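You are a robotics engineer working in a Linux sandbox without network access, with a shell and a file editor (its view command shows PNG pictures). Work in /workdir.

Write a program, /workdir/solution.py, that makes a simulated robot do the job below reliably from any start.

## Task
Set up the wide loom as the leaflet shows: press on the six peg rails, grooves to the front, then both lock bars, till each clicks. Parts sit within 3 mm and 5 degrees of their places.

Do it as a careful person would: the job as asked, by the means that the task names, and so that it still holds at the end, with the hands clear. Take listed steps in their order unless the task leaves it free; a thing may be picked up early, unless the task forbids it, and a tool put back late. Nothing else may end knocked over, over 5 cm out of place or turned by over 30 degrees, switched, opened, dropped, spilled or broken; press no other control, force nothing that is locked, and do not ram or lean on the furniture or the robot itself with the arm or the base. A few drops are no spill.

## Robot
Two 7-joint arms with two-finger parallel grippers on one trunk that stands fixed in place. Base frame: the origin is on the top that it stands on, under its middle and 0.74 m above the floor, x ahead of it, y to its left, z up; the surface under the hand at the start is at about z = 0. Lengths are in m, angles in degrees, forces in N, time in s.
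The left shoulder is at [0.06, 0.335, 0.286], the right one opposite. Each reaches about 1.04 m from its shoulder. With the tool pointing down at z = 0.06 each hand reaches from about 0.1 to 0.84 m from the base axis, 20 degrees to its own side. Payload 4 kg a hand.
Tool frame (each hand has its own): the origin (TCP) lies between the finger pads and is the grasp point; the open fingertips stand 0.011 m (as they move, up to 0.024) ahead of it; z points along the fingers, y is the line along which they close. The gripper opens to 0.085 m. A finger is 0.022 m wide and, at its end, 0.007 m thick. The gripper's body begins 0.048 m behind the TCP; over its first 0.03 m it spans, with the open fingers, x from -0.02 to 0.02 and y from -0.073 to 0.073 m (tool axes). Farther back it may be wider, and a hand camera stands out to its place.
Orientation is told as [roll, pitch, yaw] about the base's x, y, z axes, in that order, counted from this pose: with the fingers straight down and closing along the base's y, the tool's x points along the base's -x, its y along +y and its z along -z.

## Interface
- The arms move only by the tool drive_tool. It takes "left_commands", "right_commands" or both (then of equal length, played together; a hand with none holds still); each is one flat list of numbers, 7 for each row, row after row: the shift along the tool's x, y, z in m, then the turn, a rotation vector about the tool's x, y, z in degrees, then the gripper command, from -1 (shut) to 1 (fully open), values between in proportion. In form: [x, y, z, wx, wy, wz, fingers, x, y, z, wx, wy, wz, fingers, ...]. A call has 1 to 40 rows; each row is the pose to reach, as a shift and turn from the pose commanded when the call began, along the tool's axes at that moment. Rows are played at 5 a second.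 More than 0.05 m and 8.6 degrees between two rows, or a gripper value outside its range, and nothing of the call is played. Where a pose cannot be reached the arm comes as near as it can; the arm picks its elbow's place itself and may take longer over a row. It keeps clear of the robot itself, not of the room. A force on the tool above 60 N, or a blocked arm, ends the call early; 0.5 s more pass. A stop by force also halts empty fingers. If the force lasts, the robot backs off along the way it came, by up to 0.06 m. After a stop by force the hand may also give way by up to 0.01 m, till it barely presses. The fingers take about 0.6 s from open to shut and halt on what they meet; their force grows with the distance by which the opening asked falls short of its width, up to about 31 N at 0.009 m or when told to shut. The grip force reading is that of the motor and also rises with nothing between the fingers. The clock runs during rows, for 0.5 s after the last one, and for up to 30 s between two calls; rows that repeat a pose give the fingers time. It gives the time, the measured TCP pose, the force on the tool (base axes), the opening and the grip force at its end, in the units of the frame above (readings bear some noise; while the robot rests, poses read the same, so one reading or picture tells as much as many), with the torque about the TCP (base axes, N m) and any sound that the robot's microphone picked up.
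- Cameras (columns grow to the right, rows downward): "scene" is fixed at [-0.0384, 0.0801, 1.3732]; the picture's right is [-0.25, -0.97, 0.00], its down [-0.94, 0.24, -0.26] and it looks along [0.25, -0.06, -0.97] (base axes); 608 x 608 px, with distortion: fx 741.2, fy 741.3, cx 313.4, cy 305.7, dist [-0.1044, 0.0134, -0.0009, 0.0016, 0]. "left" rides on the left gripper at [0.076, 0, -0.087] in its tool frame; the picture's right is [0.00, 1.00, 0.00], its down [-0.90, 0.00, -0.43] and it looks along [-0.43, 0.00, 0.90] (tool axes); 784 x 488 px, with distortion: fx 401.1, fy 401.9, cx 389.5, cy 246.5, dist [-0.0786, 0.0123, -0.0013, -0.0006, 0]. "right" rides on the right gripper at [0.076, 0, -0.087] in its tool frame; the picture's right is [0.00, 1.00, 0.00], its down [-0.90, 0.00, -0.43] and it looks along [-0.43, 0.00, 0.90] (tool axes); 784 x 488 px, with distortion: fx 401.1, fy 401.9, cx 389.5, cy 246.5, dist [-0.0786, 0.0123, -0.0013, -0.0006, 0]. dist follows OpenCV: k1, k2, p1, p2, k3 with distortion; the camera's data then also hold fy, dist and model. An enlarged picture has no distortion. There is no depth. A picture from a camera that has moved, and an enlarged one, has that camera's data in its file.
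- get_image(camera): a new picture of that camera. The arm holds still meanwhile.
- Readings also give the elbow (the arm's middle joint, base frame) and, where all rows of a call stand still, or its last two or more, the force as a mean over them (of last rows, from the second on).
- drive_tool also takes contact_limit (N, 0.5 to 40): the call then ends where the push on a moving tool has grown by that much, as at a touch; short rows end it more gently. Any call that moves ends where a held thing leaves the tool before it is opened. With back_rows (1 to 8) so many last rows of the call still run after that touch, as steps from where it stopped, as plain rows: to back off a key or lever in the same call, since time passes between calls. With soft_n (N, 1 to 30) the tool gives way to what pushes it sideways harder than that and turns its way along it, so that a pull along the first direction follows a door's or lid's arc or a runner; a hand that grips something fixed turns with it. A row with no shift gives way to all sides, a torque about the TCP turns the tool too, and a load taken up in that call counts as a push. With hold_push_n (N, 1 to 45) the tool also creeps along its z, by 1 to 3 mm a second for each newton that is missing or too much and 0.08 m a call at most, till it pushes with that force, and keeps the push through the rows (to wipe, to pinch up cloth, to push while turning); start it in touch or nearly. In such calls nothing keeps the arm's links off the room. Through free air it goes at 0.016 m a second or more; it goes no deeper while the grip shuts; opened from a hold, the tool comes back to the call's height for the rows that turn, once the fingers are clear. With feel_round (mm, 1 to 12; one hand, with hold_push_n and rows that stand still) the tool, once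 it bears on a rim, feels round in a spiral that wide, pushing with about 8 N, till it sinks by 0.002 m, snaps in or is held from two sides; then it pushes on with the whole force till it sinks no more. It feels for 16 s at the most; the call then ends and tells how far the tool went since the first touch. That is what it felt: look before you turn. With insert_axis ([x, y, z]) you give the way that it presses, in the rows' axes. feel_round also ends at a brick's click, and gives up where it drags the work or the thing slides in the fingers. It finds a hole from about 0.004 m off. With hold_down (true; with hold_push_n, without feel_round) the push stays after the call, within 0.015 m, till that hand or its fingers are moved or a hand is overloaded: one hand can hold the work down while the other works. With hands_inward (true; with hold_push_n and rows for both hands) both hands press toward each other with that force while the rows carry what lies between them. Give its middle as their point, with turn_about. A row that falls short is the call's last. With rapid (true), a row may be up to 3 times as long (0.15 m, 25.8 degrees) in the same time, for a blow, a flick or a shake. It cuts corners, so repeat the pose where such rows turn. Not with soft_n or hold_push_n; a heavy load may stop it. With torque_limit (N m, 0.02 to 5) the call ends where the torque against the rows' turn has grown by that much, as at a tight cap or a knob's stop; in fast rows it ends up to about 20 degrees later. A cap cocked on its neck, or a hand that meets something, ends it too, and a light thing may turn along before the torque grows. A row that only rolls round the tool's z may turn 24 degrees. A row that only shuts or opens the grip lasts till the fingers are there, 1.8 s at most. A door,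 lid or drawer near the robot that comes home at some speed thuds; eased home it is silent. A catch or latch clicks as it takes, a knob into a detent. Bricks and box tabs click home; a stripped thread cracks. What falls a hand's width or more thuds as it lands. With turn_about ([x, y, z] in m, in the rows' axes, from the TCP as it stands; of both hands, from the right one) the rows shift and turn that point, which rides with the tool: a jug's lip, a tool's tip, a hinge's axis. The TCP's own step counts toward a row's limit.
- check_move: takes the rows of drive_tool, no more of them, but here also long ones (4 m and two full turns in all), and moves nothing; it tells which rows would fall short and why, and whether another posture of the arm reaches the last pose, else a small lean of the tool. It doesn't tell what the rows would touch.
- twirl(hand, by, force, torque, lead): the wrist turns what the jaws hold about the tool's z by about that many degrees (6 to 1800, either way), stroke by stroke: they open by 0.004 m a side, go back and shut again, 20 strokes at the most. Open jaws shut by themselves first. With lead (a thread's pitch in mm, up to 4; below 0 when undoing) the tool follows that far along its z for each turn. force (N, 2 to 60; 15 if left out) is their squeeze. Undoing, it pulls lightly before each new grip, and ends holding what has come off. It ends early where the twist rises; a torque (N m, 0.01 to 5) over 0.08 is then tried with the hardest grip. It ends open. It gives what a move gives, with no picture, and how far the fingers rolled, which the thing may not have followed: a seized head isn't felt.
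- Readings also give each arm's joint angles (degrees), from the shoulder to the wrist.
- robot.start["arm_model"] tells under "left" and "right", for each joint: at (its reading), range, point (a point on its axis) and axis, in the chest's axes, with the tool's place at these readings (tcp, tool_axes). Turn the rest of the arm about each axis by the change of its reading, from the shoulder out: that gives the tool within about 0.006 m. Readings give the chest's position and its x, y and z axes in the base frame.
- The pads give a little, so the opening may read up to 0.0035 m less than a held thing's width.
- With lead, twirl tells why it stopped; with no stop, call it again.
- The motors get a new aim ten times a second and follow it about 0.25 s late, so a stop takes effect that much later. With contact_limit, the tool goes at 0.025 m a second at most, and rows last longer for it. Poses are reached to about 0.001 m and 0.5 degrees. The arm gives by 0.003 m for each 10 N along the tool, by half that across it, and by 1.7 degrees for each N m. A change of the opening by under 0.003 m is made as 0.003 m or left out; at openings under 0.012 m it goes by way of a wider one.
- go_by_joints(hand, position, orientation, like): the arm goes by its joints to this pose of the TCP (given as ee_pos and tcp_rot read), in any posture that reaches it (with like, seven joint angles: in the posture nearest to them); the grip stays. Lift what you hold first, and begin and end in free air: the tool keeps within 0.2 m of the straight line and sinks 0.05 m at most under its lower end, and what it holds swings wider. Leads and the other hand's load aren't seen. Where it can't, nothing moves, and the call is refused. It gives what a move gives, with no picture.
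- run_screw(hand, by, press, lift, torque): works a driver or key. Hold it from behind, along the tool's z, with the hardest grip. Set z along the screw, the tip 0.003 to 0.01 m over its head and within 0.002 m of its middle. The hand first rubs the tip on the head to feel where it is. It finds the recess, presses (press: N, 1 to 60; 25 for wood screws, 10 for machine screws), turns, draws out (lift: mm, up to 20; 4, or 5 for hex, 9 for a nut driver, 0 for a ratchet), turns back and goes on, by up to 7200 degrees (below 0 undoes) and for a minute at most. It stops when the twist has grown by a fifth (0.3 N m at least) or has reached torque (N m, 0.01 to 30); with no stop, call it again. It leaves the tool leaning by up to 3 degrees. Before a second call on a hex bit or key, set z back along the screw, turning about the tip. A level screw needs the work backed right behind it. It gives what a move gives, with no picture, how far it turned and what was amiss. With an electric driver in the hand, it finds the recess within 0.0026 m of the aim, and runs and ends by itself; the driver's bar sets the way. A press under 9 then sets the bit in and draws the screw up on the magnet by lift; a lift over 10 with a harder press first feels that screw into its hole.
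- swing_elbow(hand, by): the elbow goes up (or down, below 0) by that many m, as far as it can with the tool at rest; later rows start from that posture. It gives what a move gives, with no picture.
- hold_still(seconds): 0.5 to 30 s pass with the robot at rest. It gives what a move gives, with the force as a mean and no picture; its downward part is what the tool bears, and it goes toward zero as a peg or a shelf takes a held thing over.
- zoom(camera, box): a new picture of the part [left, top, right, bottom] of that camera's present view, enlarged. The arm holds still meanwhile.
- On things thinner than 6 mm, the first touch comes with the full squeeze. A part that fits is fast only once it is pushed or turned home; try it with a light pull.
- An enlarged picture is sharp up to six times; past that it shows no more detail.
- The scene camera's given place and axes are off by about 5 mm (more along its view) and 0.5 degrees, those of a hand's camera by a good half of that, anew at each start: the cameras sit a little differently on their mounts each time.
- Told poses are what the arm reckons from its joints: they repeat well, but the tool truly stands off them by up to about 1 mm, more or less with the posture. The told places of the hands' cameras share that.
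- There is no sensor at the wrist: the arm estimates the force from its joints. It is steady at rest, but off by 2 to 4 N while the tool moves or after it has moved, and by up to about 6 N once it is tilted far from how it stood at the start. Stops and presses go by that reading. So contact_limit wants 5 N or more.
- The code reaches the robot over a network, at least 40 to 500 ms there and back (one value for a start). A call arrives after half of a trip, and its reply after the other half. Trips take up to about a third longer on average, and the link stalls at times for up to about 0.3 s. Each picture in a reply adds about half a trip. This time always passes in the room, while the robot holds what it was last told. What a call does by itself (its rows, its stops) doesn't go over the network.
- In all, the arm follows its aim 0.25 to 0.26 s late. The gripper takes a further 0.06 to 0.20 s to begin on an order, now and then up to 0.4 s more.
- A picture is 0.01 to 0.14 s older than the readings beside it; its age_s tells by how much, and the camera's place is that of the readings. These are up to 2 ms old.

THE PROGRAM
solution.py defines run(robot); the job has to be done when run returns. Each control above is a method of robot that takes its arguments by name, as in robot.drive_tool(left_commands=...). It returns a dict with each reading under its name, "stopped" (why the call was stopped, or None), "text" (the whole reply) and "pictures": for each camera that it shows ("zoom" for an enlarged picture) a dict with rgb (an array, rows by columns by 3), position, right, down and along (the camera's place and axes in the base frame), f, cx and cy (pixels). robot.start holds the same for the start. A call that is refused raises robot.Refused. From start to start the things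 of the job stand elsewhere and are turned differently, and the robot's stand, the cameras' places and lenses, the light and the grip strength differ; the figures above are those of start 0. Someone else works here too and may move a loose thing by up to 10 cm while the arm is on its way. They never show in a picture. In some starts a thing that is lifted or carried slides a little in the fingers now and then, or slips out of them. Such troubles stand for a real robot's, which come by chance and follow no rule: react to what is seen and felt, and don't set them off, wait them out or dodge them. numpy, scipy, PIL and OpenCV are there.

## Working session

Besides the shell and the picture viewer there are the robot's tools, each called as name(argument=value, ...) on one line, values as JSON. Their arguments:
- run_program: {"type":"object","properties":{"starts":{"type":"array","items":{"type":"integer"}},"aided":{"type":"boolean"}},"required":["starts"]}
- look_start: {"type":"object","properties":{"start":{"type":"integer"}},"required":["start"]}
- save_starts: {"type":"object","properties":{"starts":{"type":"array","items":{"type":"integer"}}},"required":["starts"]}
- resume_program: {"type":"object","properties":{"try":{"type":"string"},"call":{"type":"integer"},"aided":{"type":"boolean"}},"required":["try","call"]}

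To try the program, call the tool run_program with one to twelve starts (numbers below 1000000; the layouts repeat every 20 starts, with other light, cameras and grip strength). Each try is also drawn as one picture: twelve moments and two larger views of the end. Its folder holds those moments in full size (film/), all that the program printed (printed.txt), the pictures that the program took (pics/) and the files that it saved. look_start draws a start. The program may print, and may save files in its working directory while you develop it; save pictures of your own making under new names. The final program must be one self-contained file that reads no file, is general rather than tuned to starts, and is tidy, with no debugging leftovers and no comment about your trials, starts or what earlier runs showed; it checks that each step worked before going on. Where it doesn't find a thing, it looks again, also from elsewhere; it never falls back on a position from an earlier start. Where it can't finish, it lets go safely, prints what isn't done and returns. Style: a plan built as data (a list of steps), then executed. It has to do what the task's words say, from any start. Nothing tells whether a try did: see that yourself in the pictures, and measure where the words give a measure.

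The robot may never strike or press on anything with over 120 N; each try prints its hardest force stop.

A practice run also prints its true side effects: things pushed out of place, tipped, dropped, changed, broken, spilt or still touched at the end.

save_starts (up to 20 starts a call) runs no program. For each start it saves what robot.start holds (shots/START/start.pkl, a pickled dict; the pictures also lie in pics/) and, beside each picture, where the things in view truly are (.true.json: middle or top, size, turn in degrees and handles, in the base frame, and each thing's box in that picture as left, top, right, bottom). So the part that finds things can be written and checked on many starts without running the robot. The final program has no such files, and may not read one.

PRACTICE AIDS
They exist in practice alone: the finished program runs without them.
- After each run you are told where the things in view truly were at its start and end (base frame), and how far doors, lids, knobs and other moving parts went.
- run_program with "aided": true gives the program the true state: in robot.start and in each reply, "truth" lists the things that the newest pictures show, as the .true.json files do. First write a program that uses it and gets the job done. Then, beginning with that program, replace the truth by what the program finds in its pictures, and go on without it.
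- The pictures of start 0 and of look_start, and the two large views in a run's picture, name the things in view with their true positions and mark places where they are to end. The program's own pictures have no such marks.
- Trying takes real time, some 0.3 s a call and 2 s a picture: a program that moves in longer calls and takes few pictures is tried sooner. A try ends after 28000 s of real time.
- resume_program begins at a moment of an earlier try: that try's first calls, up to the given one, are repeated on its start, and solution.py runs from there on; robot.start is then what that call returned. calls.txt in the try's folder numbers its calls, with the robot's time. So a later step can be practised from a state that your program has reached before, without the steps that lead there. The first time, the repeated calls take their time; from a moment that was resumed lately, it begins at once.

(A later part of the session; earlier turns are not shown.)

```bash
cd /workdir && ls && ls runs && wc -l src/*.py dev/*.py && cat runs/006_start0/printed.txt | cut -c1-220
```

```text
build.sh
dev
pics
runs
shots
solution.py
src
start0
v
002_start0
003_start0
004_start0
005_start0
006_start0
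  199 src/a_geometry.py
  198 src/b_vision.py
  140 src/c_find.py
  207 src/d_arm.py
  110 src/e_plan.py
  515 src/f_job.py
   25 dev/base.py
   24 dev/cam.py
   56 dev/exp1.py
   13 dev/kin.py
   33 dev/log.py
   19 dev/m1.py
   80 dev/m2.py
   80 dev/m3.py
   12 dev/m4.py
   72 dev/m5.py
    8 dev/sheet.py
   13 dev/t1.py
   65 dev/vis0.py
 1869 total
  22#9 sighting [m0.85 q0.53 n555]
  25#11 sighting [m0.87 q0.44 n638]
  29#13 sighting [m0.87 q0.43 n580]
  32#15 sighting [m0.86 q0.48 n589]
  32#15 mount right <-2.4 3.6 5.3|y0.1 p-0.1 r-0.1> <286.4 -18.1 16.0|y-94.6 p0.0 r0.0> 0.6999
  40#19 stock pink <329.9 -215.7 8.0|y-91.0 p0.0 r0.0>
  40#19 stock pink <330.8 -282.0 14.0|y-100.0 p0.0 r90.0>
  40#19 stock blue <328.0 -345.3 8.0|y-91.0 p0.0 r0.0>
  40#19 stock purple <462.2 -283.2 8.0|y-0.9 p0.0 r0.0>
  61#26 sighting [m0.84 q0.59 n591]
  67#29 sighting [m0.86 q0.55 n559]
  70#31 sighting [m0.80 q0.67 n569]
  74#33 sighting [m0.81 q0.65 n592]
  74#33 mount left <-2.6 1.5 6.7|y0.4 p0.1 r0.2> <285.3 -17.2 16.0|y-94.9 p0.0 r0.0> 1.005
  83#38 stock pink <329.9 -215.7 8.0|y-91.0 p0.0 r0.0>
  83#38 stock pink <330.8 -282.0 14.0|y-100.0 p0.0 r90.0>
  83#38 stock blue <328.0 -345.3 8.0|y-91.0 p0.0 r0.0>
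  83#38 stock purple <462.2 -283.2 8.0|y-0.9 p0.0 r0.0>
  83#38 stock pink <307.7 177.6 8.0|y-93.6 p0.0 r0.0>
  83#38 stock blue <311.7 242.6 8.0|y-93.5 p0.0 r0.0>
  83#38 stock blue <315.6 307.6 8.0|y-93.4 p0.0 r0.0>
  83#38 stock purple <444.8 234.2 8.0|y-3.5 p0.0 r0.0>
  88#42 examined pink 2 180 <308.2 177.3 7.3|y-93.5 p-0.1 r-0.4> <308.2 177.3 8.0|y-93.5 p0.0 r0.0>
  90#44 pick left [m0.99 q0.41 n450] <0.1 0.4 0.1|y0.0 p-0.0 r0.1> 0 0.3353
  96#47 grip 0.0118 [-0.0001, -0.0001, 0.0001] [0.0, 0.1, 0.5]
  99#50 load [m0.91 q0.36 n426] <-1.8 -0.2 -2.1|y-0.3 p0.9 r0.4>
  99#50 line up 2.31 <-1.4 -0.6 49.6|y-0.6 p0.7 r0.3> <285.6 -17.1 16.1|y-94.8 p0.1 r-0.0>
  102#52 load [m0.97 q0.20 n401] <0.6 -0.2 -0.3|y0.0 p0.8 r0.4>
  102#52 line up 0.43 <-0.3 0.4 9.6|y0.1 p0.9 r0.4> <285.4 -17.4 16.2|y-94.9 p0.0 r-0.1>
  106#54 press [0.303, 0.0554, 0.0451] [-1.4, 1.8, 9.9] None
  107#55 press [0.3026, 0.0553, 0.0446] [-2.8, 1.5, 17.0] None
  109#56 press [0.3027, 0.0555, 0.0417] [-0.9, 2.1, 15.9] snap
  110#57 press [0.3027, 0.0555, 0.0417] [-2.0, 4.0, 25.3] None
pink rail in lane 1: clicked home
  132#68 examined pink 2 166 <329.9 -216.2 7.5|y-91.0 p0.0 r-0.2> <329.9 -216.2 8.0|y-91.0 p0.0 r0.0>
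  134#70 pick right [m1.00 q0.30 n441] <-0.2 -0.5 -0.0|y-0.0 p0.0 r0.1> 0 0.3487
  139#73 grip 0.0118 [0.0007, -0.0001, -0.0003] [0.3, 0.5, 0.1]
  144#76 load [m0.86 q0.51 n399] <0.8 0.0 -2.7|y-0.0 p2.0 r0.2>
  144#76 line up 1.03 <-0.7 -0.0 49.4|y-0.2 p2.1 r0.2> <286.2 -18.3 16.1|y-94.6 p-0.0 r-0.1>
  146#78 load [m0.89 q0.33 n451] <-0.3 0.1 -0.2|y0.1 p-0.0 r0.6>
  146#78 line up 0.82 <0.4 0.1 9.2|y-0.3 p-0.1 r0.7> <286.5 -18.3 16.4|y-94.6 p-0.0 r-0.0>
  148#80 load [m0.90 q0.32 n449] <-0.0 -0.1 -0.5|y-0.0 p-0.0 r0.3>
  148#80 line up 0.91 <-0.5 0.4 10.3|y-0.3 p0.3 r0.3> <286.3 -18.3 16.1|y-94.6 p-0.1 r-0.0>
  150#82 load [m0.89 q0.34 n472] <0.2 -0.5 -0.1|y-0.0 p0.0 r0.1>
  150#82 line up 0.64 <-0.3 0.2 10.1|y0.2 p-0.3 r-0.0> <286.0 -18.5 16.3|y-94.6 p-0.1 r-0.0>
  151#84 load [m0.89 q0.34 n468] <-0.0 0.2 -0.1|y0.0 p0.0 r-0.0>
  151#84 line up 0.83 <0.5 -0.4 9.8|y0.2 p0.2 r-0.1> <286.3 -18.4 16.1|y-94.6 p-0.1 r-0.0>
  153#86 load [m0.91 q0.29 n446] <-0.3 0.3 0.1|y0.1 p-0.0 r0.0>
  153#86 line up 0.81 <0.4 0.2 9.9|y-0.3 p-0.3 r-0.0> <286.5 -18.1 16.0|y-94.6 p-0.1 r-0.0>
  154#88 load [m0.84 q0.43 n499] <0.5 -0.2 0.0|y-0.1 p-0.1 r0.1>
  154#88 line up 0.46 <-0.1 -0.2 9.9|y0.2 p0.2 r0.5> <286.3 -18.5 16.2|y-94.6 p-0.1 r-0.0>
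  158#90 press [0.2985, -0.0028, 0.0466] [-2.4, -2.3, 10.1] None
  160#91 press [0.2984, -0.0032, 0.0437] [-2.1, -2.9, 11.6] snap
  161#92 press [0.2985, -0.0032, 0.0437] [-3.1, -4.4, 19.1] None
pink rail in lane 3: clicked home
  170#99 examined pink 2 -188 <332.3 -282.6 13.8|y79.9 p-0.1 r-89.9> <332.3 -282.6 14.0|y79.9 p0.0 r-90.0>
standing up a pink part
  184#104 pick left [m0.91 q0.41 n602] <0.0 2.2 -0.7|y-0.0 p-0.3 r0.1> 0 3.68
  189#107 grip 0.0477 [0.0, 0.0002, 0.0006] [-0.1, -1.7, 0.6]
  191#108 REPLY left {'stopped': 'stopped in row 6 (left hand): the held thing left the tool; the commanded pose is now the measured one', 'stopped in row 6 (left hand)': 'the held thing left the tool; the commanded pose
press on the pink rail in lane 5: the left arm did not get through (stopped in row 6 (left hand): the held thing left the tool; the commanded pose is now the measured one)
  210#118 examined pink 2 -322 <331.6 -291.6 7.8|y75.7 p-0.1 r0.0> <331.6 -291.6 8.0|y75.7 p0.0 r0.0>
  212#120 pick right [m1.00 q0.23 n444] <0.1 -0.0 -0.0|y-0.0 p-0.0 r-0.1> 0 0.5119
  218#123 grip 0.0118 [0.0008, -0.0004, -0.0002] [0.5, -0.6, 0.1]
  227#127 load [m0.97 q0.13 n328] <0.4 1.3 -1.1|y-0.2 p0.0 r-0.0>
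  227#127 line up 0.44 <0.2 0.2 51.8|y0.1 p0.1 r0.2> <286.7 -17.9 16.1|y-94.7 p0.1 r-0.0>
  230#129 load [m0.98 q0.18 n331] <0.6 -0.2 -0.6|y0.2 p-1.3 r0.0>
  230#129 line up 0.89 <0.6 -0.4 9.3|y0.2 p-1.4 r-0.1> <286.8 -18.0 15.9|y-94.7 p0.0 r-0.0>
  232#131 load [m0.99 q0.15 n327] <-0.5 0.3 0.1|y0.0 p-0.2 r0.1>
  232#131 line up 0.86 <-0.5 0.7 9.7|y-0.2 p-0.1 r0.3> <286.9 -17.8 16.0|y-94.7 p0.1 r-0.0>
  233#133 load [m0.95 q0.23 n330] <-0.5 -0.1 -0.2|y-0.1 p-0.0 r0.1>
  233#133 line up 0.77 <0.3 -0.4 9.7|y0.3 p-0.3 r-0.1> <286.9 -17.7 16.0|y-94.7 p0.1 r-0.0>
  235#135 load [m0.96 q0.20 n331] <0.3 -0.0 0.2|y0.1 p0.1 r-0.0>
  235#135 line up 0.64 <0.3 0.6 10.9|y-0.2 p0.3 r0.1> <286.8 -18.0 16.1|y-94.7 p0.1 r-0.0>
  236#137 load [m0.96 q0.20 n330] <-0.1 0.1 -0.1|y-0.1 p-0.1 r0.1>
  236#137 line up 0.48 <0.2 -0.5 9.5|y-0.2 p0.1 r0.1> <286.8 -17.5 16.0|y-94.7 p0.1 r-0.1>
  240#139 press [0.2715, -0.0612, 0.042] [-0.5, -0.2, 6.0] None
  242#140 press [0.2715, -0.0612, 0.0418] [-0.7, -1.8, 13.9] None
  243#141 press [0.2715, -0.0612, 0.0409] [-1.2, -3.3, 19.2] snap
  244#142 press [0.2713, -0.0612, 0.0408] [-0.7, -4.6, 26.6] None
pink rail in lane 5: clicked home
  268#154 examined blue 2 73 <315.9 307.3 7.4|y-93.5 p-0.1 r-0.6> <315.9 307.3 8.0|y-93.5 p0.0 r0.0>
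  270#156 pick left [m0.95 q0.25 n442] <0.3 -0.1 -0.0|y-0.0 p0.0 r0.1> 0.42 0.5802
  276#159 grip 0.0118 [0.0003, 0.0008, 0.0003] [0.8, -0.4, 0.0]
  280#162 load [m0.98 q0.28 n323] <-0.9 -0.2 -0.7|y0.0 p-0.7 r-0.3>
  280#162 line up 1.23 <-0.5 1.1 50.5|y0.5 p-0.4 r-0.8> <285.8 -17.1 16.7|y-94.9 p-0.1 r0.2>
  284#164 load [m0.98 q0.27 n306] <0.1 -0.0 -0.4|y-0.1 p0.2 r-0.3>
  284#164 line up 0.58 <-0.6 -0.3 10.7|y0.0 p0.4 r0.1> <286.0 -17.3 16.1|y-94.9 p-0.1 r-0.1>
  289#166 press [0.3024, 0.0254, 0.0438] [-2.0, -0.4, 7.3] None
  290#167 press [0.3025, 0.0252, 0.0435] [-3.4, 1.2, 14.5] None
  292#168 press [0.3024, 0.0253, 0.0427] [-3.8, 2.4, 18.6] snap
  293#169 press [0.3024, 0.0253, 0.0427] [-5.2, 2.2, 26.2] None
blue rail in lane 2: clicked home
  305#177 examined blue 2 82 <311.8 242.0 7.3|y-93.5 p-0.1 r-0.9> <311.9 242.0 8.0|y-93.5 p0.0 r0.0>
  307#179 pick left [m0.95 q0.28 n448] <-0.2 0.4 -0.0|y-0.0 p0.0 r0.1> 0 0.4595
  312#182 grip 0.0118 [0.0001, -0.0001, -0.0002] [-0.5, -1.0, 0.4]
  317#185 load [m0.96 q0.27 n414] <-1.5 -0.3 -1.9|y-0.0 p0.2 r0.5>
  321#188 load [m0.98 q0.26 n401] <0.3 0.5 -0.2|y-0.2 p-1.1 r0.2>
  321#188 line up 24.22 <-16.8 11.5 155.5|y4.8 p-1.1 r0.7> <286.2 -17.1 17.4|y-95.0 p0.1 r-0.1>
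  324#190 load [m0.98 q0.15 n401] <0.0 -0.4 -0.7|y0.1 p1.3 r-0.0>
  324#190 line up 0.46 <0.0 -0.4 50.9|y0.3 p1.2 r0.2> <286.2 -17.3 16.7|y-94.9 p0.1 r-0.3>
  329#192 load [m0.98 q0.16 n400] <0.1 -0.2 -0.3|y0.0 p-0.2 r0.1>
  335#196 load [m0.97 q0.28 n402] <-0.1 0.4 0.1|y-0.2 p-0.8 r0.0>
  335#196 line up 23.99 <-16.8 10.0 154.2|y4.6 p-0.4 r0.8> <286.3 -16.7 17.6|y-95.0 p0.0 r-0.1>
  338#198 load [m0.98 q0.13 n397] <0.2 0.0 -0.5|y0.1 p1.0 r-0.1>
  342#201 load [m0.98 q0.28 n401] <-0.2 -0.2 0.3|y-0.1 p-0.9 r0.1>
  342#201 line up 24.6 <-17.3 11.4 154.2|y4.7 p-0.7 r1.0> <286.0 -16.9 17.4|y-95.0 p0.0 r-0.1>
  345#203 load [m0.93 q0.28 n428] <-0.3 0.1 -1.1|y0.2 p1.6 r-0.1>
press on the blue rail in lane 4: the blue rail in lane 4 could not be lined up
  380#221 examined blue 2 -42 <337.5 -217.3 7.9|y89.4 p0.0 r0.3> <334.4 -217.2 8.0|y89.4 p0.0 r0.0>
  382#223 pick right [m0.99 q0.13 n436] <0.1 4.0 -0.0|y0.0 p-0.0 r-0.1> 0 0.3942
  387#226 grip 0.0118 [-0.0002, -0.0004, -0.0002] [0.1, 0.1, -1.3]
  396#230 load [m0.95 q0.31 n338] <0.3 0.5 -2.3|y-0.1 p-1.4 r0.2>
  400#233 load [m0.83 q0.54 n356] <-0.0 0.2 -1.1|y0.1 p0.0 r-0.2>
  400#233 line up 58.1 <-19.8 -10.1 154.5|y-25.5 p-1.3 r0.2> <286.4 -17.9 17.0|y-94.6 p-0.1 r0.1>
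  403#235 load [m0.90 q0.30 n352] <0.1 -0.6 0.1|y-0.1 p-0.0 r0.1>
  408#238 load [m0.82 q0.51 n353] <-0.2 0.5 -0.3|y0.0 p-0.0 r-0.0>
  408#238 line up 57.65 <-19.5 -10.3 154.0|y-25.4 p-1.2 r0.1> <286.4 -18.1 17.0|y-94.6 p-0.1 r0.1>
  410#240 load [m0.87 q0.35 n358] <-0.0 -0.2 -0.3|y-0.0 p-0.4 r0.0>
  415#243 load [m0.81 q0.53 n356] <0.0 0.0 -0.2|y0.1 p0.3 r-0.0>
  415#243 line up 57.73 <-19.5 -9.9 153.6|y-25.5 p-1.1 r0.1> <286.5 -17.7 16.8|y-94.6 p-0.1 r0.1>
  418#245 load [m0.95 q0.19 n337] <0.2 -0.2 0.6|y-0.1 p-0.1 r0.1>
  422#248 load [m0.85 q0.46 n362] <-0.4 0.1 -0.9|y0.0 p-0.0 r-0.2>
  422#248 line up 57.63 <-19.8 -10.3 154.4|y-25.2 p-1.5 r0.1> <286.4 -17.8 16.7|y-94.6 p-0.0 r0.1>
press on the blue rail in lane 4: the blue rail in lane 4 could not be lined up
  452#263 examined blue 2 -197 <329.0 -215.9 7.7|y88.7 p-0.0 r-0.1> <329.1 -215.9 8.0|y88.7 p0.0 r0.0>
  455#265 pick right [m0.99 q0.18 n477] <-0.0 -0.2 -0.0|y0.0 p-0.0 r-0.1> 0 0.4176
  460#268 grip 0.0118 [0.001, 0.0004, -0.0001] [-0.9, -0.6, -0.3]
  469#272 load [m0.91 q0.43 n328] <0.7 0.9 -2.5|y-0.1 p-1.1 r0.1>
  469#272 line up 1.1 <0.7 1.1 48.2|y-0.1 p-0.7 r0.1> <286.7 -18.3 16.8|y-94.7 p-0.0 r-0.3>
  474#274 load [m0.93 q0.34 n342] <-0.4 0.5 -1.2|y0.1 p-0.4 r0.2>
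  474#274 line up 0.83 <-0.3 0.1 9.8|y0.3 p-0.6 r0.0> <286.8 -17.9 16.0|y-94.7 p-0.1 r0.0>
  478#276 load [m0.94 q0.30 n338] <-0.1 -0.1 -0.4|y0.1 p0.1 r0.1>
  478#276 line up 0.41 <-0.3 0.4 9.4|y-0.1 p0.2 r-0.1> <286.8 -17.9 16.1|y-94.7 p-0.1 r-0.0>
  485#278 press [0.2732, -0.0311, 0.0464] [-0.3, -1.0, 10.4] None
  486#279 press [0.2732, -0.031, 0.0463] [-1.4, -2.3, 17.8] None
  488#280 press [0.2734, -0.0312, 0.0434] [-2.0, -2.6, 18.6] snap
  489#281 press [0.2734, -0.0312, 0.0433] [-3.0, -3.7, 25.6] None
blue rail in lane 4: clicked home
  503#289 examined blue 2 79 <327.6 -345.9 7.7|y-91.0 p-0.0 r0.2> <327.6 -346.0 8.0|y-91.0 p0.0 r0.0>
  505#291 pick right [m1.00 q0.10 n446] <-0.2 -0.4 -0.0|y-0.0 p0.1 r0.1> 0 0.4599
  510#294 grip 0.0118 [0.0001, 0.0004, 0.0004] [0.5, -0.4, 1.2]
  515#297 load [m0.85 q0.49 n456] <0.9 0.3 -1.6|y-0.2 p0.6 r0.3>
  515#297 line up 1.73 <-0.0 1.7 50.3|y-0.5 p0.3 r0.5> <286.3 -18.0 16.2|y-94.6 p-0.1 r-0.2>
  522#299 load [m0.88 q0.46 n446] <-0.5 0.2 -1.2|y0.1 p-0.2 r0.3>
  526#303 load [m0.73 q0.89 n511] <0.8 -0.2 -0.4|y-0.1 p0.1 r0.8>
  526#303 line up 81.49 <-74.4 12.1 154.2|y4.6 p0.2 r1.7> <286.7 -18.0 17.6|y-94.7 p-0.0 r-0.1>
  530#305 load [m0.88 q0.43 n459] <-0.6 -0.1 -0.3|y0.0 p0.1 r-0.4>
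  530#305 line up 0.3 <-0.2 0.1 51.2|y0.1 p0.5 r-0.4> <286.5 -18.1 16.2|y-94.6 p-0.0 r-0.1>
  537#307 load [m0.86 q0.46 n456] <-0.1 0.2 -0.3|y0.1 p-0.0 r0.1>
  541#311 load [m0.72 q0.81 n334] <1.1 -25.7 0.8|y-0.1 p-1.3 r-4.4>
  541#311 line up 79.16 <-71.8 -14.1 154.0|y4.7 p-0.9 r-3.4> <286.7 -17.9 17.6|y-94.7 p-0.0 r-0.1>
  544#313 load [m0.85 q0.46 n322] <-0.5 3.0 -0.1|y0.1 p1.4 r-0.6>
  544#313 line up 3.34 <0.4 3.3 50.9|y0.1 p1.6 r-0.6> <286.4 -18.0 16.2|y-94.6 p-0.0 r-0.1>
  552#315 load [m0.84 q0.51 n341] <0.4 1.7 -0.4|y-0.0 p-0.3 r-0.2>
  552#315 line up 1.51 <-0.5 1.5 9.9|y-0.2 p-0.2 r-0.3> <286.3 -18.2 16.2|y-94.6 p-0.1 r-0.0>
press on the blue rail in lane 6: the blue rail in lane 6 could not be lined up
  571#329 examined blue 2 90 <351.1 -214.5 7.7|y-90.4 p0.0 r-0.1> <351.1 -214.5 8.0|y-90.4 p0.0 r0.0>
  573#331 pick right [m0.99 q0.14 n443] <-0.1 0.3 0.0|y-0.1 p0.0 r0.1> 0 0.2315
  579#334 grip 0.0118 [0.0003, 0.0001, 0.0002] [0.3, 0.4, -1.3]
  583#337 load [m0.84 q0.52 n472] <0.9 -0.7 -1.6|y-0.1 p0.5 r0.5>
  583#337 line up 0.73 <0.7 -0.6 49.2|y0.0 p0.4 r0.3> <286.3 -18.0 16.1|y-94.6 p-0.1 r-0.1>
  590#339 load [m0.86 q0.50 n450] <-0.3 0.1 -1.2|y0.1 p0.0 r0.3>
  594#343 load [m0.71 q0.83 n344] <1.1 -23.0 -3.5|y0.1 p1.8 r-4.6>
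  594#343 line up 78.37 <-71.5 -13.3 150.6|y4.4 p2.5 r-3.5> <286.9 -17.9 17.6|y-94.7 p-0.0 r-0.1>
  598#345 load [m0.83 q0.57 n341] <-0.3 2.8 0.6|y0.0 p-0.1 r-0.4>
  598#345 line up 3.87 <0.1 3.9 51.5|y0.0 p0.2 r-0.3> <286.3 -18.3 16.3|y-94.6 p-0.1 r-0.1>
  604#347 load [m0.84 q0.50 n350] <0.0 1.8 -0.0|y-0.0 p-0.7 r-0.2>
  604#347 line up 1.8 <-0.2 1.8 10.6|y0.0 p-0.8 r-0.1> <286.3 -17.9 16.2|y-94.6 p-0.1 r-0.1>
  606#349 load [m0.83 q0.52 n364] <0.1 3.2 -0.0|y-0.0 p0.1 r-0.1>
  606#349 line up 3.15 <-0.5 3.1 9.9|y-0.1 p0.1 r-0.4> <286.4 -18.1 16.2|y-94.6 p-0.1 r-0.1>
  608#351 load [m0.80 q0.58 n384] <0.5 0.4 -0.1|y0.0 p-0.2 r-0.1>
  608#351 line up 0.48 <-0.2 0.5 9.8|y-0.0 p0.1 r0.2> <286.1 -18.4 16.2|y-94.6 p-0.1 r-0.1>
  612#353 press [0.3068, -0.0959, 0.0479] [-1.7, -0.5, 14.0] None
  614#354 press [0.3068, -0.0959, 0.0478] [-2.3, -1.3, 19.5] None
  615#355 press [0.3069, -0.0958, 0.0477] [-3.5, -1.8, 25.6] None
  616#356 press [0.3067, -0.0953, 0.0475] [-4.5, -2.7, 33.6] None
  617#357 press [0.3075, -0.0952, 0.0437] [-4.4, -3.3, 31.2] None
  619#358 press [0.3075, -0.0951, 0.0435] [-4.1, -3.1, 38.0] None
  620#359 press [0.3077, -0.095, 0.0411] [-3.4, -2.6, 39.0] None
  623#362 load [m0.84 q0.48 n320] <0.1 -6.0 6.1|y-0.0 p1.2 r-0.3>
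  623#362 line up 5.16 <0.3 -5.2 11.8|y-0.1 p1.3 r-0.1> <286.1 -18.2 16.3|y-94.6 p-0.1 r-0.1>
  625#364 load [m0.87 q0.46 n326] <0.2 2.7 0.5|y0.0 p0.0 r0.1>
  625#364 line up 2.18 <-0.1 2.2 10.4|y-0.0 p-0.4 r0.2> <286.3 -18.3 16.1|y-94.6 p-0.1 r-0.1>
  627#366 load [m0.85 q0.45 n336] <0.1 2.1 0.2|y-0.0 p0.1 r-0.0>
  627#366 line up 2.44 <0.5 2.4 10.6|y-0.0 p0.1 r-0.4> <286.1 -18.3 16.1|y-94.6 p-0.1 r-0.1>
  629#368 load [m0.81 q0.55 n345] <0.3 0.9 0.1|y0.0 p-0.1 r0.0>
  629#368 line up 1.03 <0.3 0.7 9.3|y0.4 p0.1 r0.1> <286.4 -18.4 16.4|y-94.6 p-0.1 r-0.1>
  630#370 load [m0.84 q0.51 n350] <-0.4 1.4 0.0|y-0.0 p-0.0 r0.1>
  630#370 line up 1.67 <-0.1 1.7 10.4|y-0.1 p0.1 r0.2> <286.4 -18.1 16.2|y-94.6 p-0.1 r-0.1>
  632#372 load [m0.84 q0.50 n346] <-0.0 0.4 -0.1|y-0.0 p0.0 r0.1>
  632#372 line up 0.48 <-0.4 -0.4 10.3|y-0.1 p-0.3 r-0.0> <286.5 -18.3 16.0|y-94.6 p-0.1 r-0.1>
  636#374 press [0.3057, -0.0942, 0.0416] [-3.3, -1.8, 14.5] None
  638#375 press [0.3057, -0.0942, 0.0415] [-4.3, -2.5, 20.0] None
  639#376 press [0.3056, -0.0944, 0.0413] [-5.6, -3.5, 27.8] None
  640#377 press [0.3056, -0.0943, 0.0412] [-7.1, -4.5, 35.7] None
  642#378 press [0.3055, -0.0943, 0.0411] [-8.3, -5.6, 43.5] None
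  645#381 load [m0.84 q0.48 n357] <0.1 1.1 -0.0|y-0.1 p0.6 r-0.1>
  645#381 line up 1.48 <-0.7 1.5 14.1|y-0.1 p0.4 r-0.0> <286.2 -18.0 16.0|y-94.6 p-0.1 r-0.1>
  646#383 load [m0.83 q0.54 n362] <0.1 1.2 0.0|y-0.0 p-0.1 r0.1>
  646#383 line up 1.18 <0.0 1.2 10.2|y-0.1 p-0.2 r0.1> <286.2 -18.1 16.2|y-94.6 p-0.1 r-0.1>
  648#385 load [m0.84 q0.54 n370] <-0.2 1.0 -0.1|y0.0 p-0.1 r0.1>
  648#385 line up 0.73 <-0.3 0.7 10.3|y-0.1 p-0.2 r0.2> <286.2 -18.3 16.1|y-94.6 p-0.1 r-0.1>
  650#387 load [m0.82 q0.57 n370] <-0.0 0.4 0.1|y-0.0 p0.1 r0.0>
  650#387 line up 0.62 <0.4 0.4 9.5|y-0.2 p0.4 r0.1> <286.3 -18.2 16.3|y-94.6 p-0.1 r-0.1>
  652#389 load [m0.82 q0.57 n375] <0.1 0.6 -0.2|y0.1 p-0.1 r0.0>
  652#389 line up 1.37 <-0.4 1.4 9.9|y0.4 p-0.3 r-0.2> <286.2 -18.2 16.1|y-94.6 p-0.1 r-0.1>
  653#391 load [m0.80 q0.64 n382] <-0.3 1.1 0.2|y-0.0 p-0.0 r0.2>
  653#391 line up 0.47 <0.4 0.5 10.3|y0.0 p0.0 r0.2> <286.4 -18.2 16.2|y-94.6 p-0.1 r-0.1>
  658#393 press [0.3001, -0.0948, 0.0414] [-1.9, -1.2, 11.6] None
  659#394 press [0.3, -0.0948, 0.0413] [-3.5, -2.3, 19.6] None
  660#395 press [0.3, -0.0948, 0.0412] [-4.8, -3.1, 27.3] None
  662#396 press [0.2999, -0.0948, 0.0411] [-6.3, -3.8, 35.1] None
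  663#397 press [0.3001, -0.0945, 0.0411] [-7.6, -4.7, 42.8] None
press on the blue rail in lane 6: the blue rail in lane 6 did not click
press on the blue rail in lane 6: a blue part is no longer where it was
press on the blue rail in lane 6: a blue part is no longer where it was
press on the blue rail in lane 6: a blue part is no longer where it was
press on the blue rail in lane 6: a blue part is no longer where it was
press on the blue rail in lane 6: a blue part is no longer where it was
press on the blue rail in lane 6: a blue part is no longer where it was
press on the blue rail in lane 6: a blue part is no longer where it was
press on the blue rail in lane 6: a blue part is no longer where it was
Not done: press on the blue rail in lane 6; press on the front lock bar; press on the back lock bar; inspect the loom; clear the hands
cpu 119.3
```

```bash
cd /workdir && cat src/a_geometry.py src/b_vision.py
```

```text
"""Set up the wide loom: press three pink rails, three blue rails and two lock bars onto the plate.

Every part is located by fitting its known outline to the hand cameras' pictures.  Lengths are
in metres, except where a shape is given in millimetres.
"""
import itertools
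from dataclasses import dataclass

import cv2
import numpy as np
from scipy.optimize import least_squares
from scipy.spatial.transform import Rotation

MM = 0.001
UP = np.array([0.0, 0.0, 1.0])


# ---------------------------------------------------------------- rigid motions

def rigid(rotation=np.eye(3), position=(0, 0, 0)):
    pose = np.eye(4)
    pose[:3, :3], pose[:3, 3] = rotation, position
    return pose


def shift(x=0.0, y=0.0, z=0.0):
    return rigid(position=(x, y, z))


def turn(axis, degrees):
    return rigid(Rotation.from_euler(axis, degrees, degrees=True).as_matrix())


def from_twist(twist):
    return rigid(Rotation.from_rotvec(twist[3:]).as_matrix(), twist[:3])


def to_twist(pose):
    return np.r_[pose[:3, 3], Rotation.from_matrix(pose[:3, :3]).as_rotvec()]


def inverse(pose):
    return rigid(pose[:3, :3].T, -pose[:3, :3].T @ pose[:3, 3])


def apply(pose, points):
    return np.asarray(points, float) @ pose[:3, :3].T + pose[:3, 3]


def heading(vector):
    return np.degrees(np.arctan2(vector[1], vector[0]))


def wrap(degrees):
    return (degrees + 180.0) % 360.0 - 180.0


def tilt(pose):
    """Angle between a thing's own up and the vertical, in degrees."""
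    return np.degrees(np.arccos(np.clip(pose[2, 2], -1, 1)))


def levelled(pose):
    """The level frame at a pose whose y keeps the pose's heading."""
    return shift(*pose[:3, 3]) @ turn("z", heading(pose[:3, 1]) - 90)


def spread(shifts_mm, turns_deg):
    """Expected error of a pose along and about the axes of its level frame."""
    return np.r_[np.multiply(shifts_mm, MM), np.radians(turns_deg)]


FINGERS_DOWN = turn("y", 180)


def pointing_down(position, yaw):
    return shift(*position) @ turn("z", yaw) @ FINGERS_DOWN


# ---------------------------------------------------------------- the kit
# Plate frame: on its top face, x to the right, y to the back (the way the printed arrows point).
# Part frame: under its middle, y along it, z up; a rail's grooves face -y.

@dataclass
class Solid:
    """A convex piece of a shape.  It hides pieces of the same or a lower layer."""
    colour: str
    corners: np.ndarray
    layer: int = 2
    weight: float = 1.0


def block(xs, ys, zs):
    return np.array(list(itertools.product(xs, ys, zs)), float) * MM


def bevelled(xs, ys, zs, bevel):
    x, y, z = ((low + bevel, high - bevel) for low, high in (xs, ys, zs))
    return np.vstack([block(xs, y, z), block(x, ys, z), block(x, y, zs)])


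def column(x, y, rings, arc=(0, 330), sides=12):
    """Corners of a round piece from its (radius, height) rings."""
    a = np.radians(np.linspace(*arc, sides))
    return np.vstack([np.c_[x + r * np.cos(a), y + r * np.sin(a), np.full(sides, z)]
                      for r, z in rings]) * MM


def moved(shape, pose):
    return [Solid(s.colour, apply(pose, s.corners), s.layer, s.weight) for s in shape]


def pieces(shape, pose):
    return [apply(pose, solid.corners) for solid in shape]


PLATE_TOP = 0.016
LEVELS = (0.0, 0.008, PLATE_TOP)    # table, parts boards, plate
STUDS = {"pink": (-50, 40), "blue": (-30, 50)}
LANES = [(-75 + 30 * i, ("pink", "blue")[i % 2]) for i in range(6)]
POSTS = [(x, y) for x in (-94, 94) for y in (-83, 83)]
PLATE_CORNERS = block((-110, 110), (-100, 100), (0,))
END_FOR_END = turn("z", 180)


@dataclass
class Kind:
    """One sort of part: how it looks, the room that it takes and where it is gripped."""
    shape: list
    hulls: list         # boxes round it, as corners
    length: float
    width: float
    height: float
    grip_width: float   # upright grip: width, height of the fingertips, places along it
    grip_floor: float
    grip_places: tuple
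    side_grips: list    # lengthwise grips for standing it up: (middle, width)
    hover: float        # height over its seat at which it clears the studs or posts
    has_front: bool


def rail_kind(colour, pegs):
    shape = [Solid(colour, bevelled((-6, 6), (-89, 89), (0, 4), 0.5)),
             Solid(colour, bevelled((-6, 6), (-75, 75), (0, 9), 0.5))]
    for y in pegs:
        for rings in ([(3.2, 9), (3.2, 23)], [(4, 20.9), (4, 22.5)]):
            shape.append(Solid(colour, column(0, y, rings, (-30, 210), 9)))
    hulls = [block((-6, 6), (-89, 89), (0, 9)), block((-4, 4), (pegs[0] - 4, pegs[-1] + 4), (9, 23))]
    side_grips = [(end * (pegs[-1] - span / 2) * MM, (span + 8) * MM) for span in (40, 20) for end in (-1, 1)]
    return Kind(shape, hulls, 0.178, 0.012, 0.023, 0.012, 0.0013, (0.010, 0.028, -0.008, 0.045),
                side_grips, 0.010, True)


def bar_kind():
    shape = [Solid("purple", bevelled((-7, 7), (-102, 102), (0, 11), 0.4), 3),
             Solid("purple", bevelled((-4.7, 4.7), (-20, 20), (9, 26.2), 1.4), 3)]
    hulls = [block((-7, 7), (-102, 102), (0, 11)), block((-5, 5), (-20, 20), (11, 26))]
    return Kind(shape, hulls, 0.204, 0.014, 0.026, 0.010, 0.0128, (0.017,), [(0.0, 0.040)], 0.019, False)


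def plate_shape():
    shape = [Solid("mint", bevelled((-109.8, 109.8), (-99.8, 99.8), (-16, 0), 1.8), 0, 0.4)]
    for x, colour in LANES:
        arrow = np.array([[x - 4.75, -5.9, 0], [x + 4.75, -5.9, 0], [x, 8.1, 0]]) * MM
        shape.append(Solid(colour, arrow, 1, 1.5))
        shape += [Solid("grey", column(x, y, [(2.65, 0), (2.65, 4), (1.7, 5)]), 1, 0.4)
                  for y in STUDS[colour]]
    return shape + [Solid("grey", column(x, y, [(3.1, 0), (3.1, 15.8), (2.1, 16.8)]), 1, 0.4) for x, y in POSTS]


KINDS = {"pink": rail_kind("pink", range(-60, 61, 20)), "blue": rail_kind("blue", range(-50, 51, 20)),
         "purple": bar_kind()}
PLATE = plate_shape()
PLATE_HULLS = [block((-110, 110), (-100, 100), (-16, 0))] + [
    block((x - 3, x + 3), (y - 3, y + 3), (0, 17)) for x, y in POSTS]


@dataclass(eq=False)
class Seat:
    """A part's place on the plate."""
    name: str
    colour: str
    pose: np.ndarray


@dataclass(eq=False)
class Part:
    """A loose part and where it was seen last."""
    colour: str
    pose: np.ndarray

    @property
    def kind(self):
        return KINDS[self.colour]


SEATS = [Seat(f"{colour} rail in lane {i + 1}", colour, shift(x=x * MM)) for i, (x, colour) in enumerate(LANES)]
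SEATS += [Seat(f"{end} lock bar", "purple", shift(0, y, 0.004) @ turn("z", 90))
          for end, y in (("front", -0.083), ("back", 0.083))]


# ---------------------------------------------------------------- pictures

def fingertip_reach(opening):
    """How far the fingertips stand ahead of the TCP."""
    return 0.024 - 0.013 * ((opening / 2 - 0.005) / 0.0375) ** 2


def white_balance(rgb):
    """Channel gains that make the pale table top neutral."""
    pixels = rgb.reshape(-1, 3)[::7].astype(float)
    high, low = pixels.max(1), pixels.min(1)
    pale = pixels[(high - low < 0.3 * high) & (low > 70) & (high < 250)]
    return 1 / np.median(pale / pale[:, 1:2], axis=0) if len(pale) > 100 else np.ones(3)


def lookup(image, pixels, how=cv2.INTER_NEAREST):
    image = image.view(np.uint8) if image.dtype == bool else image
    return cv2.remap(image, pixels[..., 0].astype(np.float32), pixels[..., 1].astype(np.float32), how)


class View:
    """An undistorted picture with its camera's pose, its colour masks and its usable area."""

    def __init__(self, picture, gains, mount_error=np.eye(4)):
        left, _, right = np.linalg.svd(np.c_[picture["right"], picture["down"], picture["along"]])
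        self.told = rigid(left @ right, picture["position"])
        self.pose = self.told @ mount_error
        border = 24
        height, width = picture["rgb"].shape[:2]
        self.focal = np.array([picture["f"], picture.get("fy", picture["f"])], float)
        self.centre = np.array([picture["cx"], picture["cy"]], float) + border
        raw, flat = ([[self.focal[0], 0, c[0]], [0, self.focal[1], c[1]], [0, 0, 1]]
                     for c in (self.centre - border, self.centre))
        us, vs = cv2.initUndistortRectifyMap(
            np.array(raw), np.array(picture.get("dist", np.zeros(5)), float), None, np.array(flat),
            (width + 2 * border, height + 2 * border), cv2.CV_32FC1)
        self.rgb = cv2.remap((picture["rgb"] * gains).astype(np.float32), us, vs, cv2.INTER_LINEAR)
        self.usable = (us > 1) & (us < width - 2) & (vs > 1) & (vs < height - 2)

        red, green, blue = cv2.split(cv2.GaussianBlur(self.rgb, (0, 0), 0.7))
        total = red + green + blue + 30
        redness, blueness = (red - green) / total, (blue - green) / total
        hue = np.degrees(np.arctan2(blueness, redness)) % 360
        chroma = np.hypot(redness, blueness)
        self.masks = {"pink": (hue > 5) & (hue < 42) & (chroma > 0.10),
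                      "purple": (hue >= 42) & (hue < 85) & (chroma > 0.15),
                      "blue": (hue >= 85) & (hue < 135) & (chroma > 0.17),
                      "mint": (hue > 150) & (hue < 235) & (redness < -0.04)}
        self.masks["grey"] = ~self.masks["mint"] & (chroma < 0.08)

    def project(self, points):
        """Pixels and depths of points given in the base frame."""
        local = apply(inverse(self.pose), points)
        depth = np.maximum(local[..., 2], 1e-3)
        return local[..., :2] / depth[..., None] * self.focal + self.centre, depth

    def on_level(self, pixels, height):
        """Where the rays through some pixels meet a level plane."""
        rays = np.c_[(pixels - self.centre) / self.focal, np.ones(len(pixels))] @ self.pose[:3, :3].T
        return self.pose[:3, 3] + rays * (height - self.pose[2, 3]) / np.minimum(rays[:, 2:], -1e-3)

    def paint(self, pieces):
        """Mask of the area that some convex pieces (base frame) cover."""
        mask = np.zeros(self.usable.shape, np.uint8)
        for corners in pieces:
            pixels, depth = self.project(corners)
            if depth.min() > 0.01:
                hull = cv2.convexHull(np.round(pixels * 8).astype(np.int32))
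                cv2.fillConvexPoly(mask, hull, 1, shift=3)
        return mask > 0

    def hide(self, pieces, margin=2):
        """Leave out what lies behind some convex pieces."""
        kernel = np.ones((2 * margin + 1,) * 2, np.uint8)
        self.usable = self.usable & (cv2.dilate(self.paint(pieces).view(np.uint8), kernel) == 0)

    def hide_fingers(self, tool, opening):
        tip, inner = fingertip_reach(opening) / MM, opening / 2 / MM
        pieces = []
        for side in (-1, 1):
            def section(half_width, near, far, z):
                return block((-half_width, half_width), (side * near, side * far), (z,))
            knuckle = section(15, inner + 4, inner + 23, tip - 38)
            pieces += [np.vstack([section(11.5, inner, inner + 9, tip + 0.5),
                                  section(11.5, inner, inner + 18, tip - 38)]),
                       np.vstack([knuckle, section(20, 8, 74, -55)])]
        self.hide([apply(tool, piece) for piece in pieces])


# ---------------------------------------------------------------- fitting a shape to pictures

def outline(view, shape, pose, gap=2.5):
    """Visible points of a shape's outline: own-frame place, pixel, outward normal and solid."""
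    hulls, found = [], []
    for index, solid in enumerate(shape):
        pixels, depth = view.project(apply(pose, solid.corners))
        if depth.min() < 0.02:
            continue
        first = cv2.convexHull(pixels.astype(np.float32), returnPoints=False).ravel()
        second = np.roll(first, -1)
        side = pixels[second] - pixels[first]
        length = np.linalg.norm(side, axis=1) + 1e-9
        normal = np.c_[side[:, 1], -side[:, 0]] / length[:, None]
        hulls.append((index, normal, (normal * pixels[first]).sum(1)))
        ends = np.cumsum(length)
        along = np.arange(gap / 2, ends[-1], gap * (1 if solid.layer else 2))
        edge = np.searchsorted(ends, along)
        a, b = first[edge], second[edge]
        share = 1 - (ends[edge] - along) / length[edge]
        in_space = share * depth[a] / (share * depth[a] + (1 - share) * depth[b])
        found.append(np.c_[solid.corners[a] + in_space[:, None] * (solid.corners[b] - solid.corners[a]),
                           pixels[a] + share[:, None] * side[edge], normal[edge],
                           np.full(len(edge), index)])
    found = np.vstack(found + [np.zeros((0, 8))])
    found = found[((found[:, 3:5] > 0) & (found[:, 3:5] < view.usable.shape[::-1])).all(1)]
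    if len(found):
        found = found[lookup(view.usable, found[None, :, 3:5])[0] > 0]
    owner = found[:, 7].astype(int)
    layers = np.array([solid.layer for solid in shape])
    seen = np.ones(len(found), bool)
    for index, normal, offset in hulls:
        below = (owner != index) & (layers[owner] <= layers[index])
        for out in (1.0, 3.0):
            seen &= ~(below & ((found[:, 3:5] + out * found[:, 5:7]) @ normal.T < offset + 0.5).all(1))
    return found[seen, :3], found[seen, 3:5], found[seen, 5:7], owner[seen]


def edge_offsets(view, pixels, normals, colours, reach):
    """Distance along each normal to the nearest place where the colour ends (nan if none)."""
    steps = np.arange(-reach - 3, reach + 3.01, 0.5)
    lines = pixels[:, None] + steps[None, :, None] * normals[:, None]
    inside = np.zeros(lines.shape[:2])
    for colour in set(colours):
        inside[colours == colour] = lookup(view.masks[colour], lines[colours == colour])
    usable = lookup(view.usable, lines) > 0
    count = np.c_[np.zeros(len(lines)), np.cumsum(inside, 1)]
    k = np.arange(6, len(steps) - 6)
    is_end = ((count[:, k + 1] - count[:, k - 3] == 4) & (count[:, k + 6] == count[:, k + 1])
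              & usable[:, k - 6] & usable[:, k + 6])
    nearest = k[np.where(is_end, np.abs(steps[k]), 1e3).argmin(1)]
    rows = np.arange(len(lines))[:, None]
    profile = lookup(view.rgb, lines[rows, nearest[:, None] + np.arange(-4, 6)], cv2.INTER_LINEAR)
    outer = profile[:, -2:].mean(1)
    contrast = profile[:, :2].mean(1) - outer
    cover = np.einsum("nkc,nc->nk", profile[:, 2:-2] - outer[:, None], contrast)
    cover = np.clip(cover / ((contrast ** 2).sum(1)[:, None] + 1), 0, 1)
    return np.where(is_end.any(1), steps[nearest] - 1.25 + 0.5 * cover.sum(1), np.nan)


def edge_terms(view, shape, pose, reach):
    """Edge offsets, their derivatives by a twist of the shape, and their weights."""
    points, pixels, normals, owner = outline(view, shape, pose)
    if not len(points):
        return np.zeros(0), np.zeros((0, 6)), np.zeros(0)
    offsets = edge_offsets(view, pixels, normals, np.array([s.colour for s in shape])[owner], reach)
    relative = inverse(view.pose) @ pose
    local = apply(relative, points)
    slope = normals * view.focal / local[:, 2:]
    slope = np.c_[slope, -(slope * local[:, :2]).sum(1) / local[:, 2]] @ relative[:3, :3]
    return offsets, np.c_[slope, np.cross(points, slope)], np.array([s.weight for s in shape])[owner]


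@dataclass
class Fit:
    pose: np.ndarray
    match: float    # share of the outline that lies on an edge of its colour, in the worst view
    misfit: float   # mean capped square of the edge offsets
    points: int

    def holds(self, match=0.6, points=80):
        return self.match >= match and self.points >= points


def fit(shape, views, guess, error, reaches=(10, 5, 3, 2)):
    """Move a shape from a guessed pose until its outline lies on the pictures' edges.

    A seventh unknown takes up how much the lens fattens or thins every outline.
    """
    to_level = np.eye(7)
    to_level[:3, :3] = to_level[3:6, 3:6] = (inverse(levelled(guess)) @ guess)[:3, :3]
    stiffness = to_level.T @ np.diag(np.r_[error, 0.25] ** -2.0) @ to_level
    pose = guess
    for reach in reaches:
        offsets, slopes, weights = map(np.concatenate, zip(*(edge_terms(v, shape, pose, reach) for v in views)))
        hit = np.isfinite(offsets)
        offsets, slopes, weights = offsets[hit], np.c_[slopes[hit], np.ones(hit.sum())], weights[hit]
        away, step = np.r_[to_twist(inverse(guess) @ pose), 0], np.zeros(7)
        for scale in (reach, reach / 2, reach / 4, reach / 4):
            trust = weights ** 2 / (1 + ((offsets - slopes @ step) / scale) ** 2) / 2
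            step = np.linalg.solve((slopes.T * trust) @ slopes + stiffness,
                                   (slopes.T * trust) @ offsets - stiffness @ away)
        pose = pose @ from_twist(step[:6])
    gaps = [np.abs(np.nan_to_num(edge_terms(view, shape, pose, 3)[0], nan=9.0)) for view in views]
    every = np.minimum(np.concatenate(gaps), 1.5)
    return Fit(pose, min([float(np.mean(g < 1.5)) for g in gaps if len(g) >= 30], default=0.0),
               float(np.mean(every ** 2)) if len(every) else np.inf, len(every))
```

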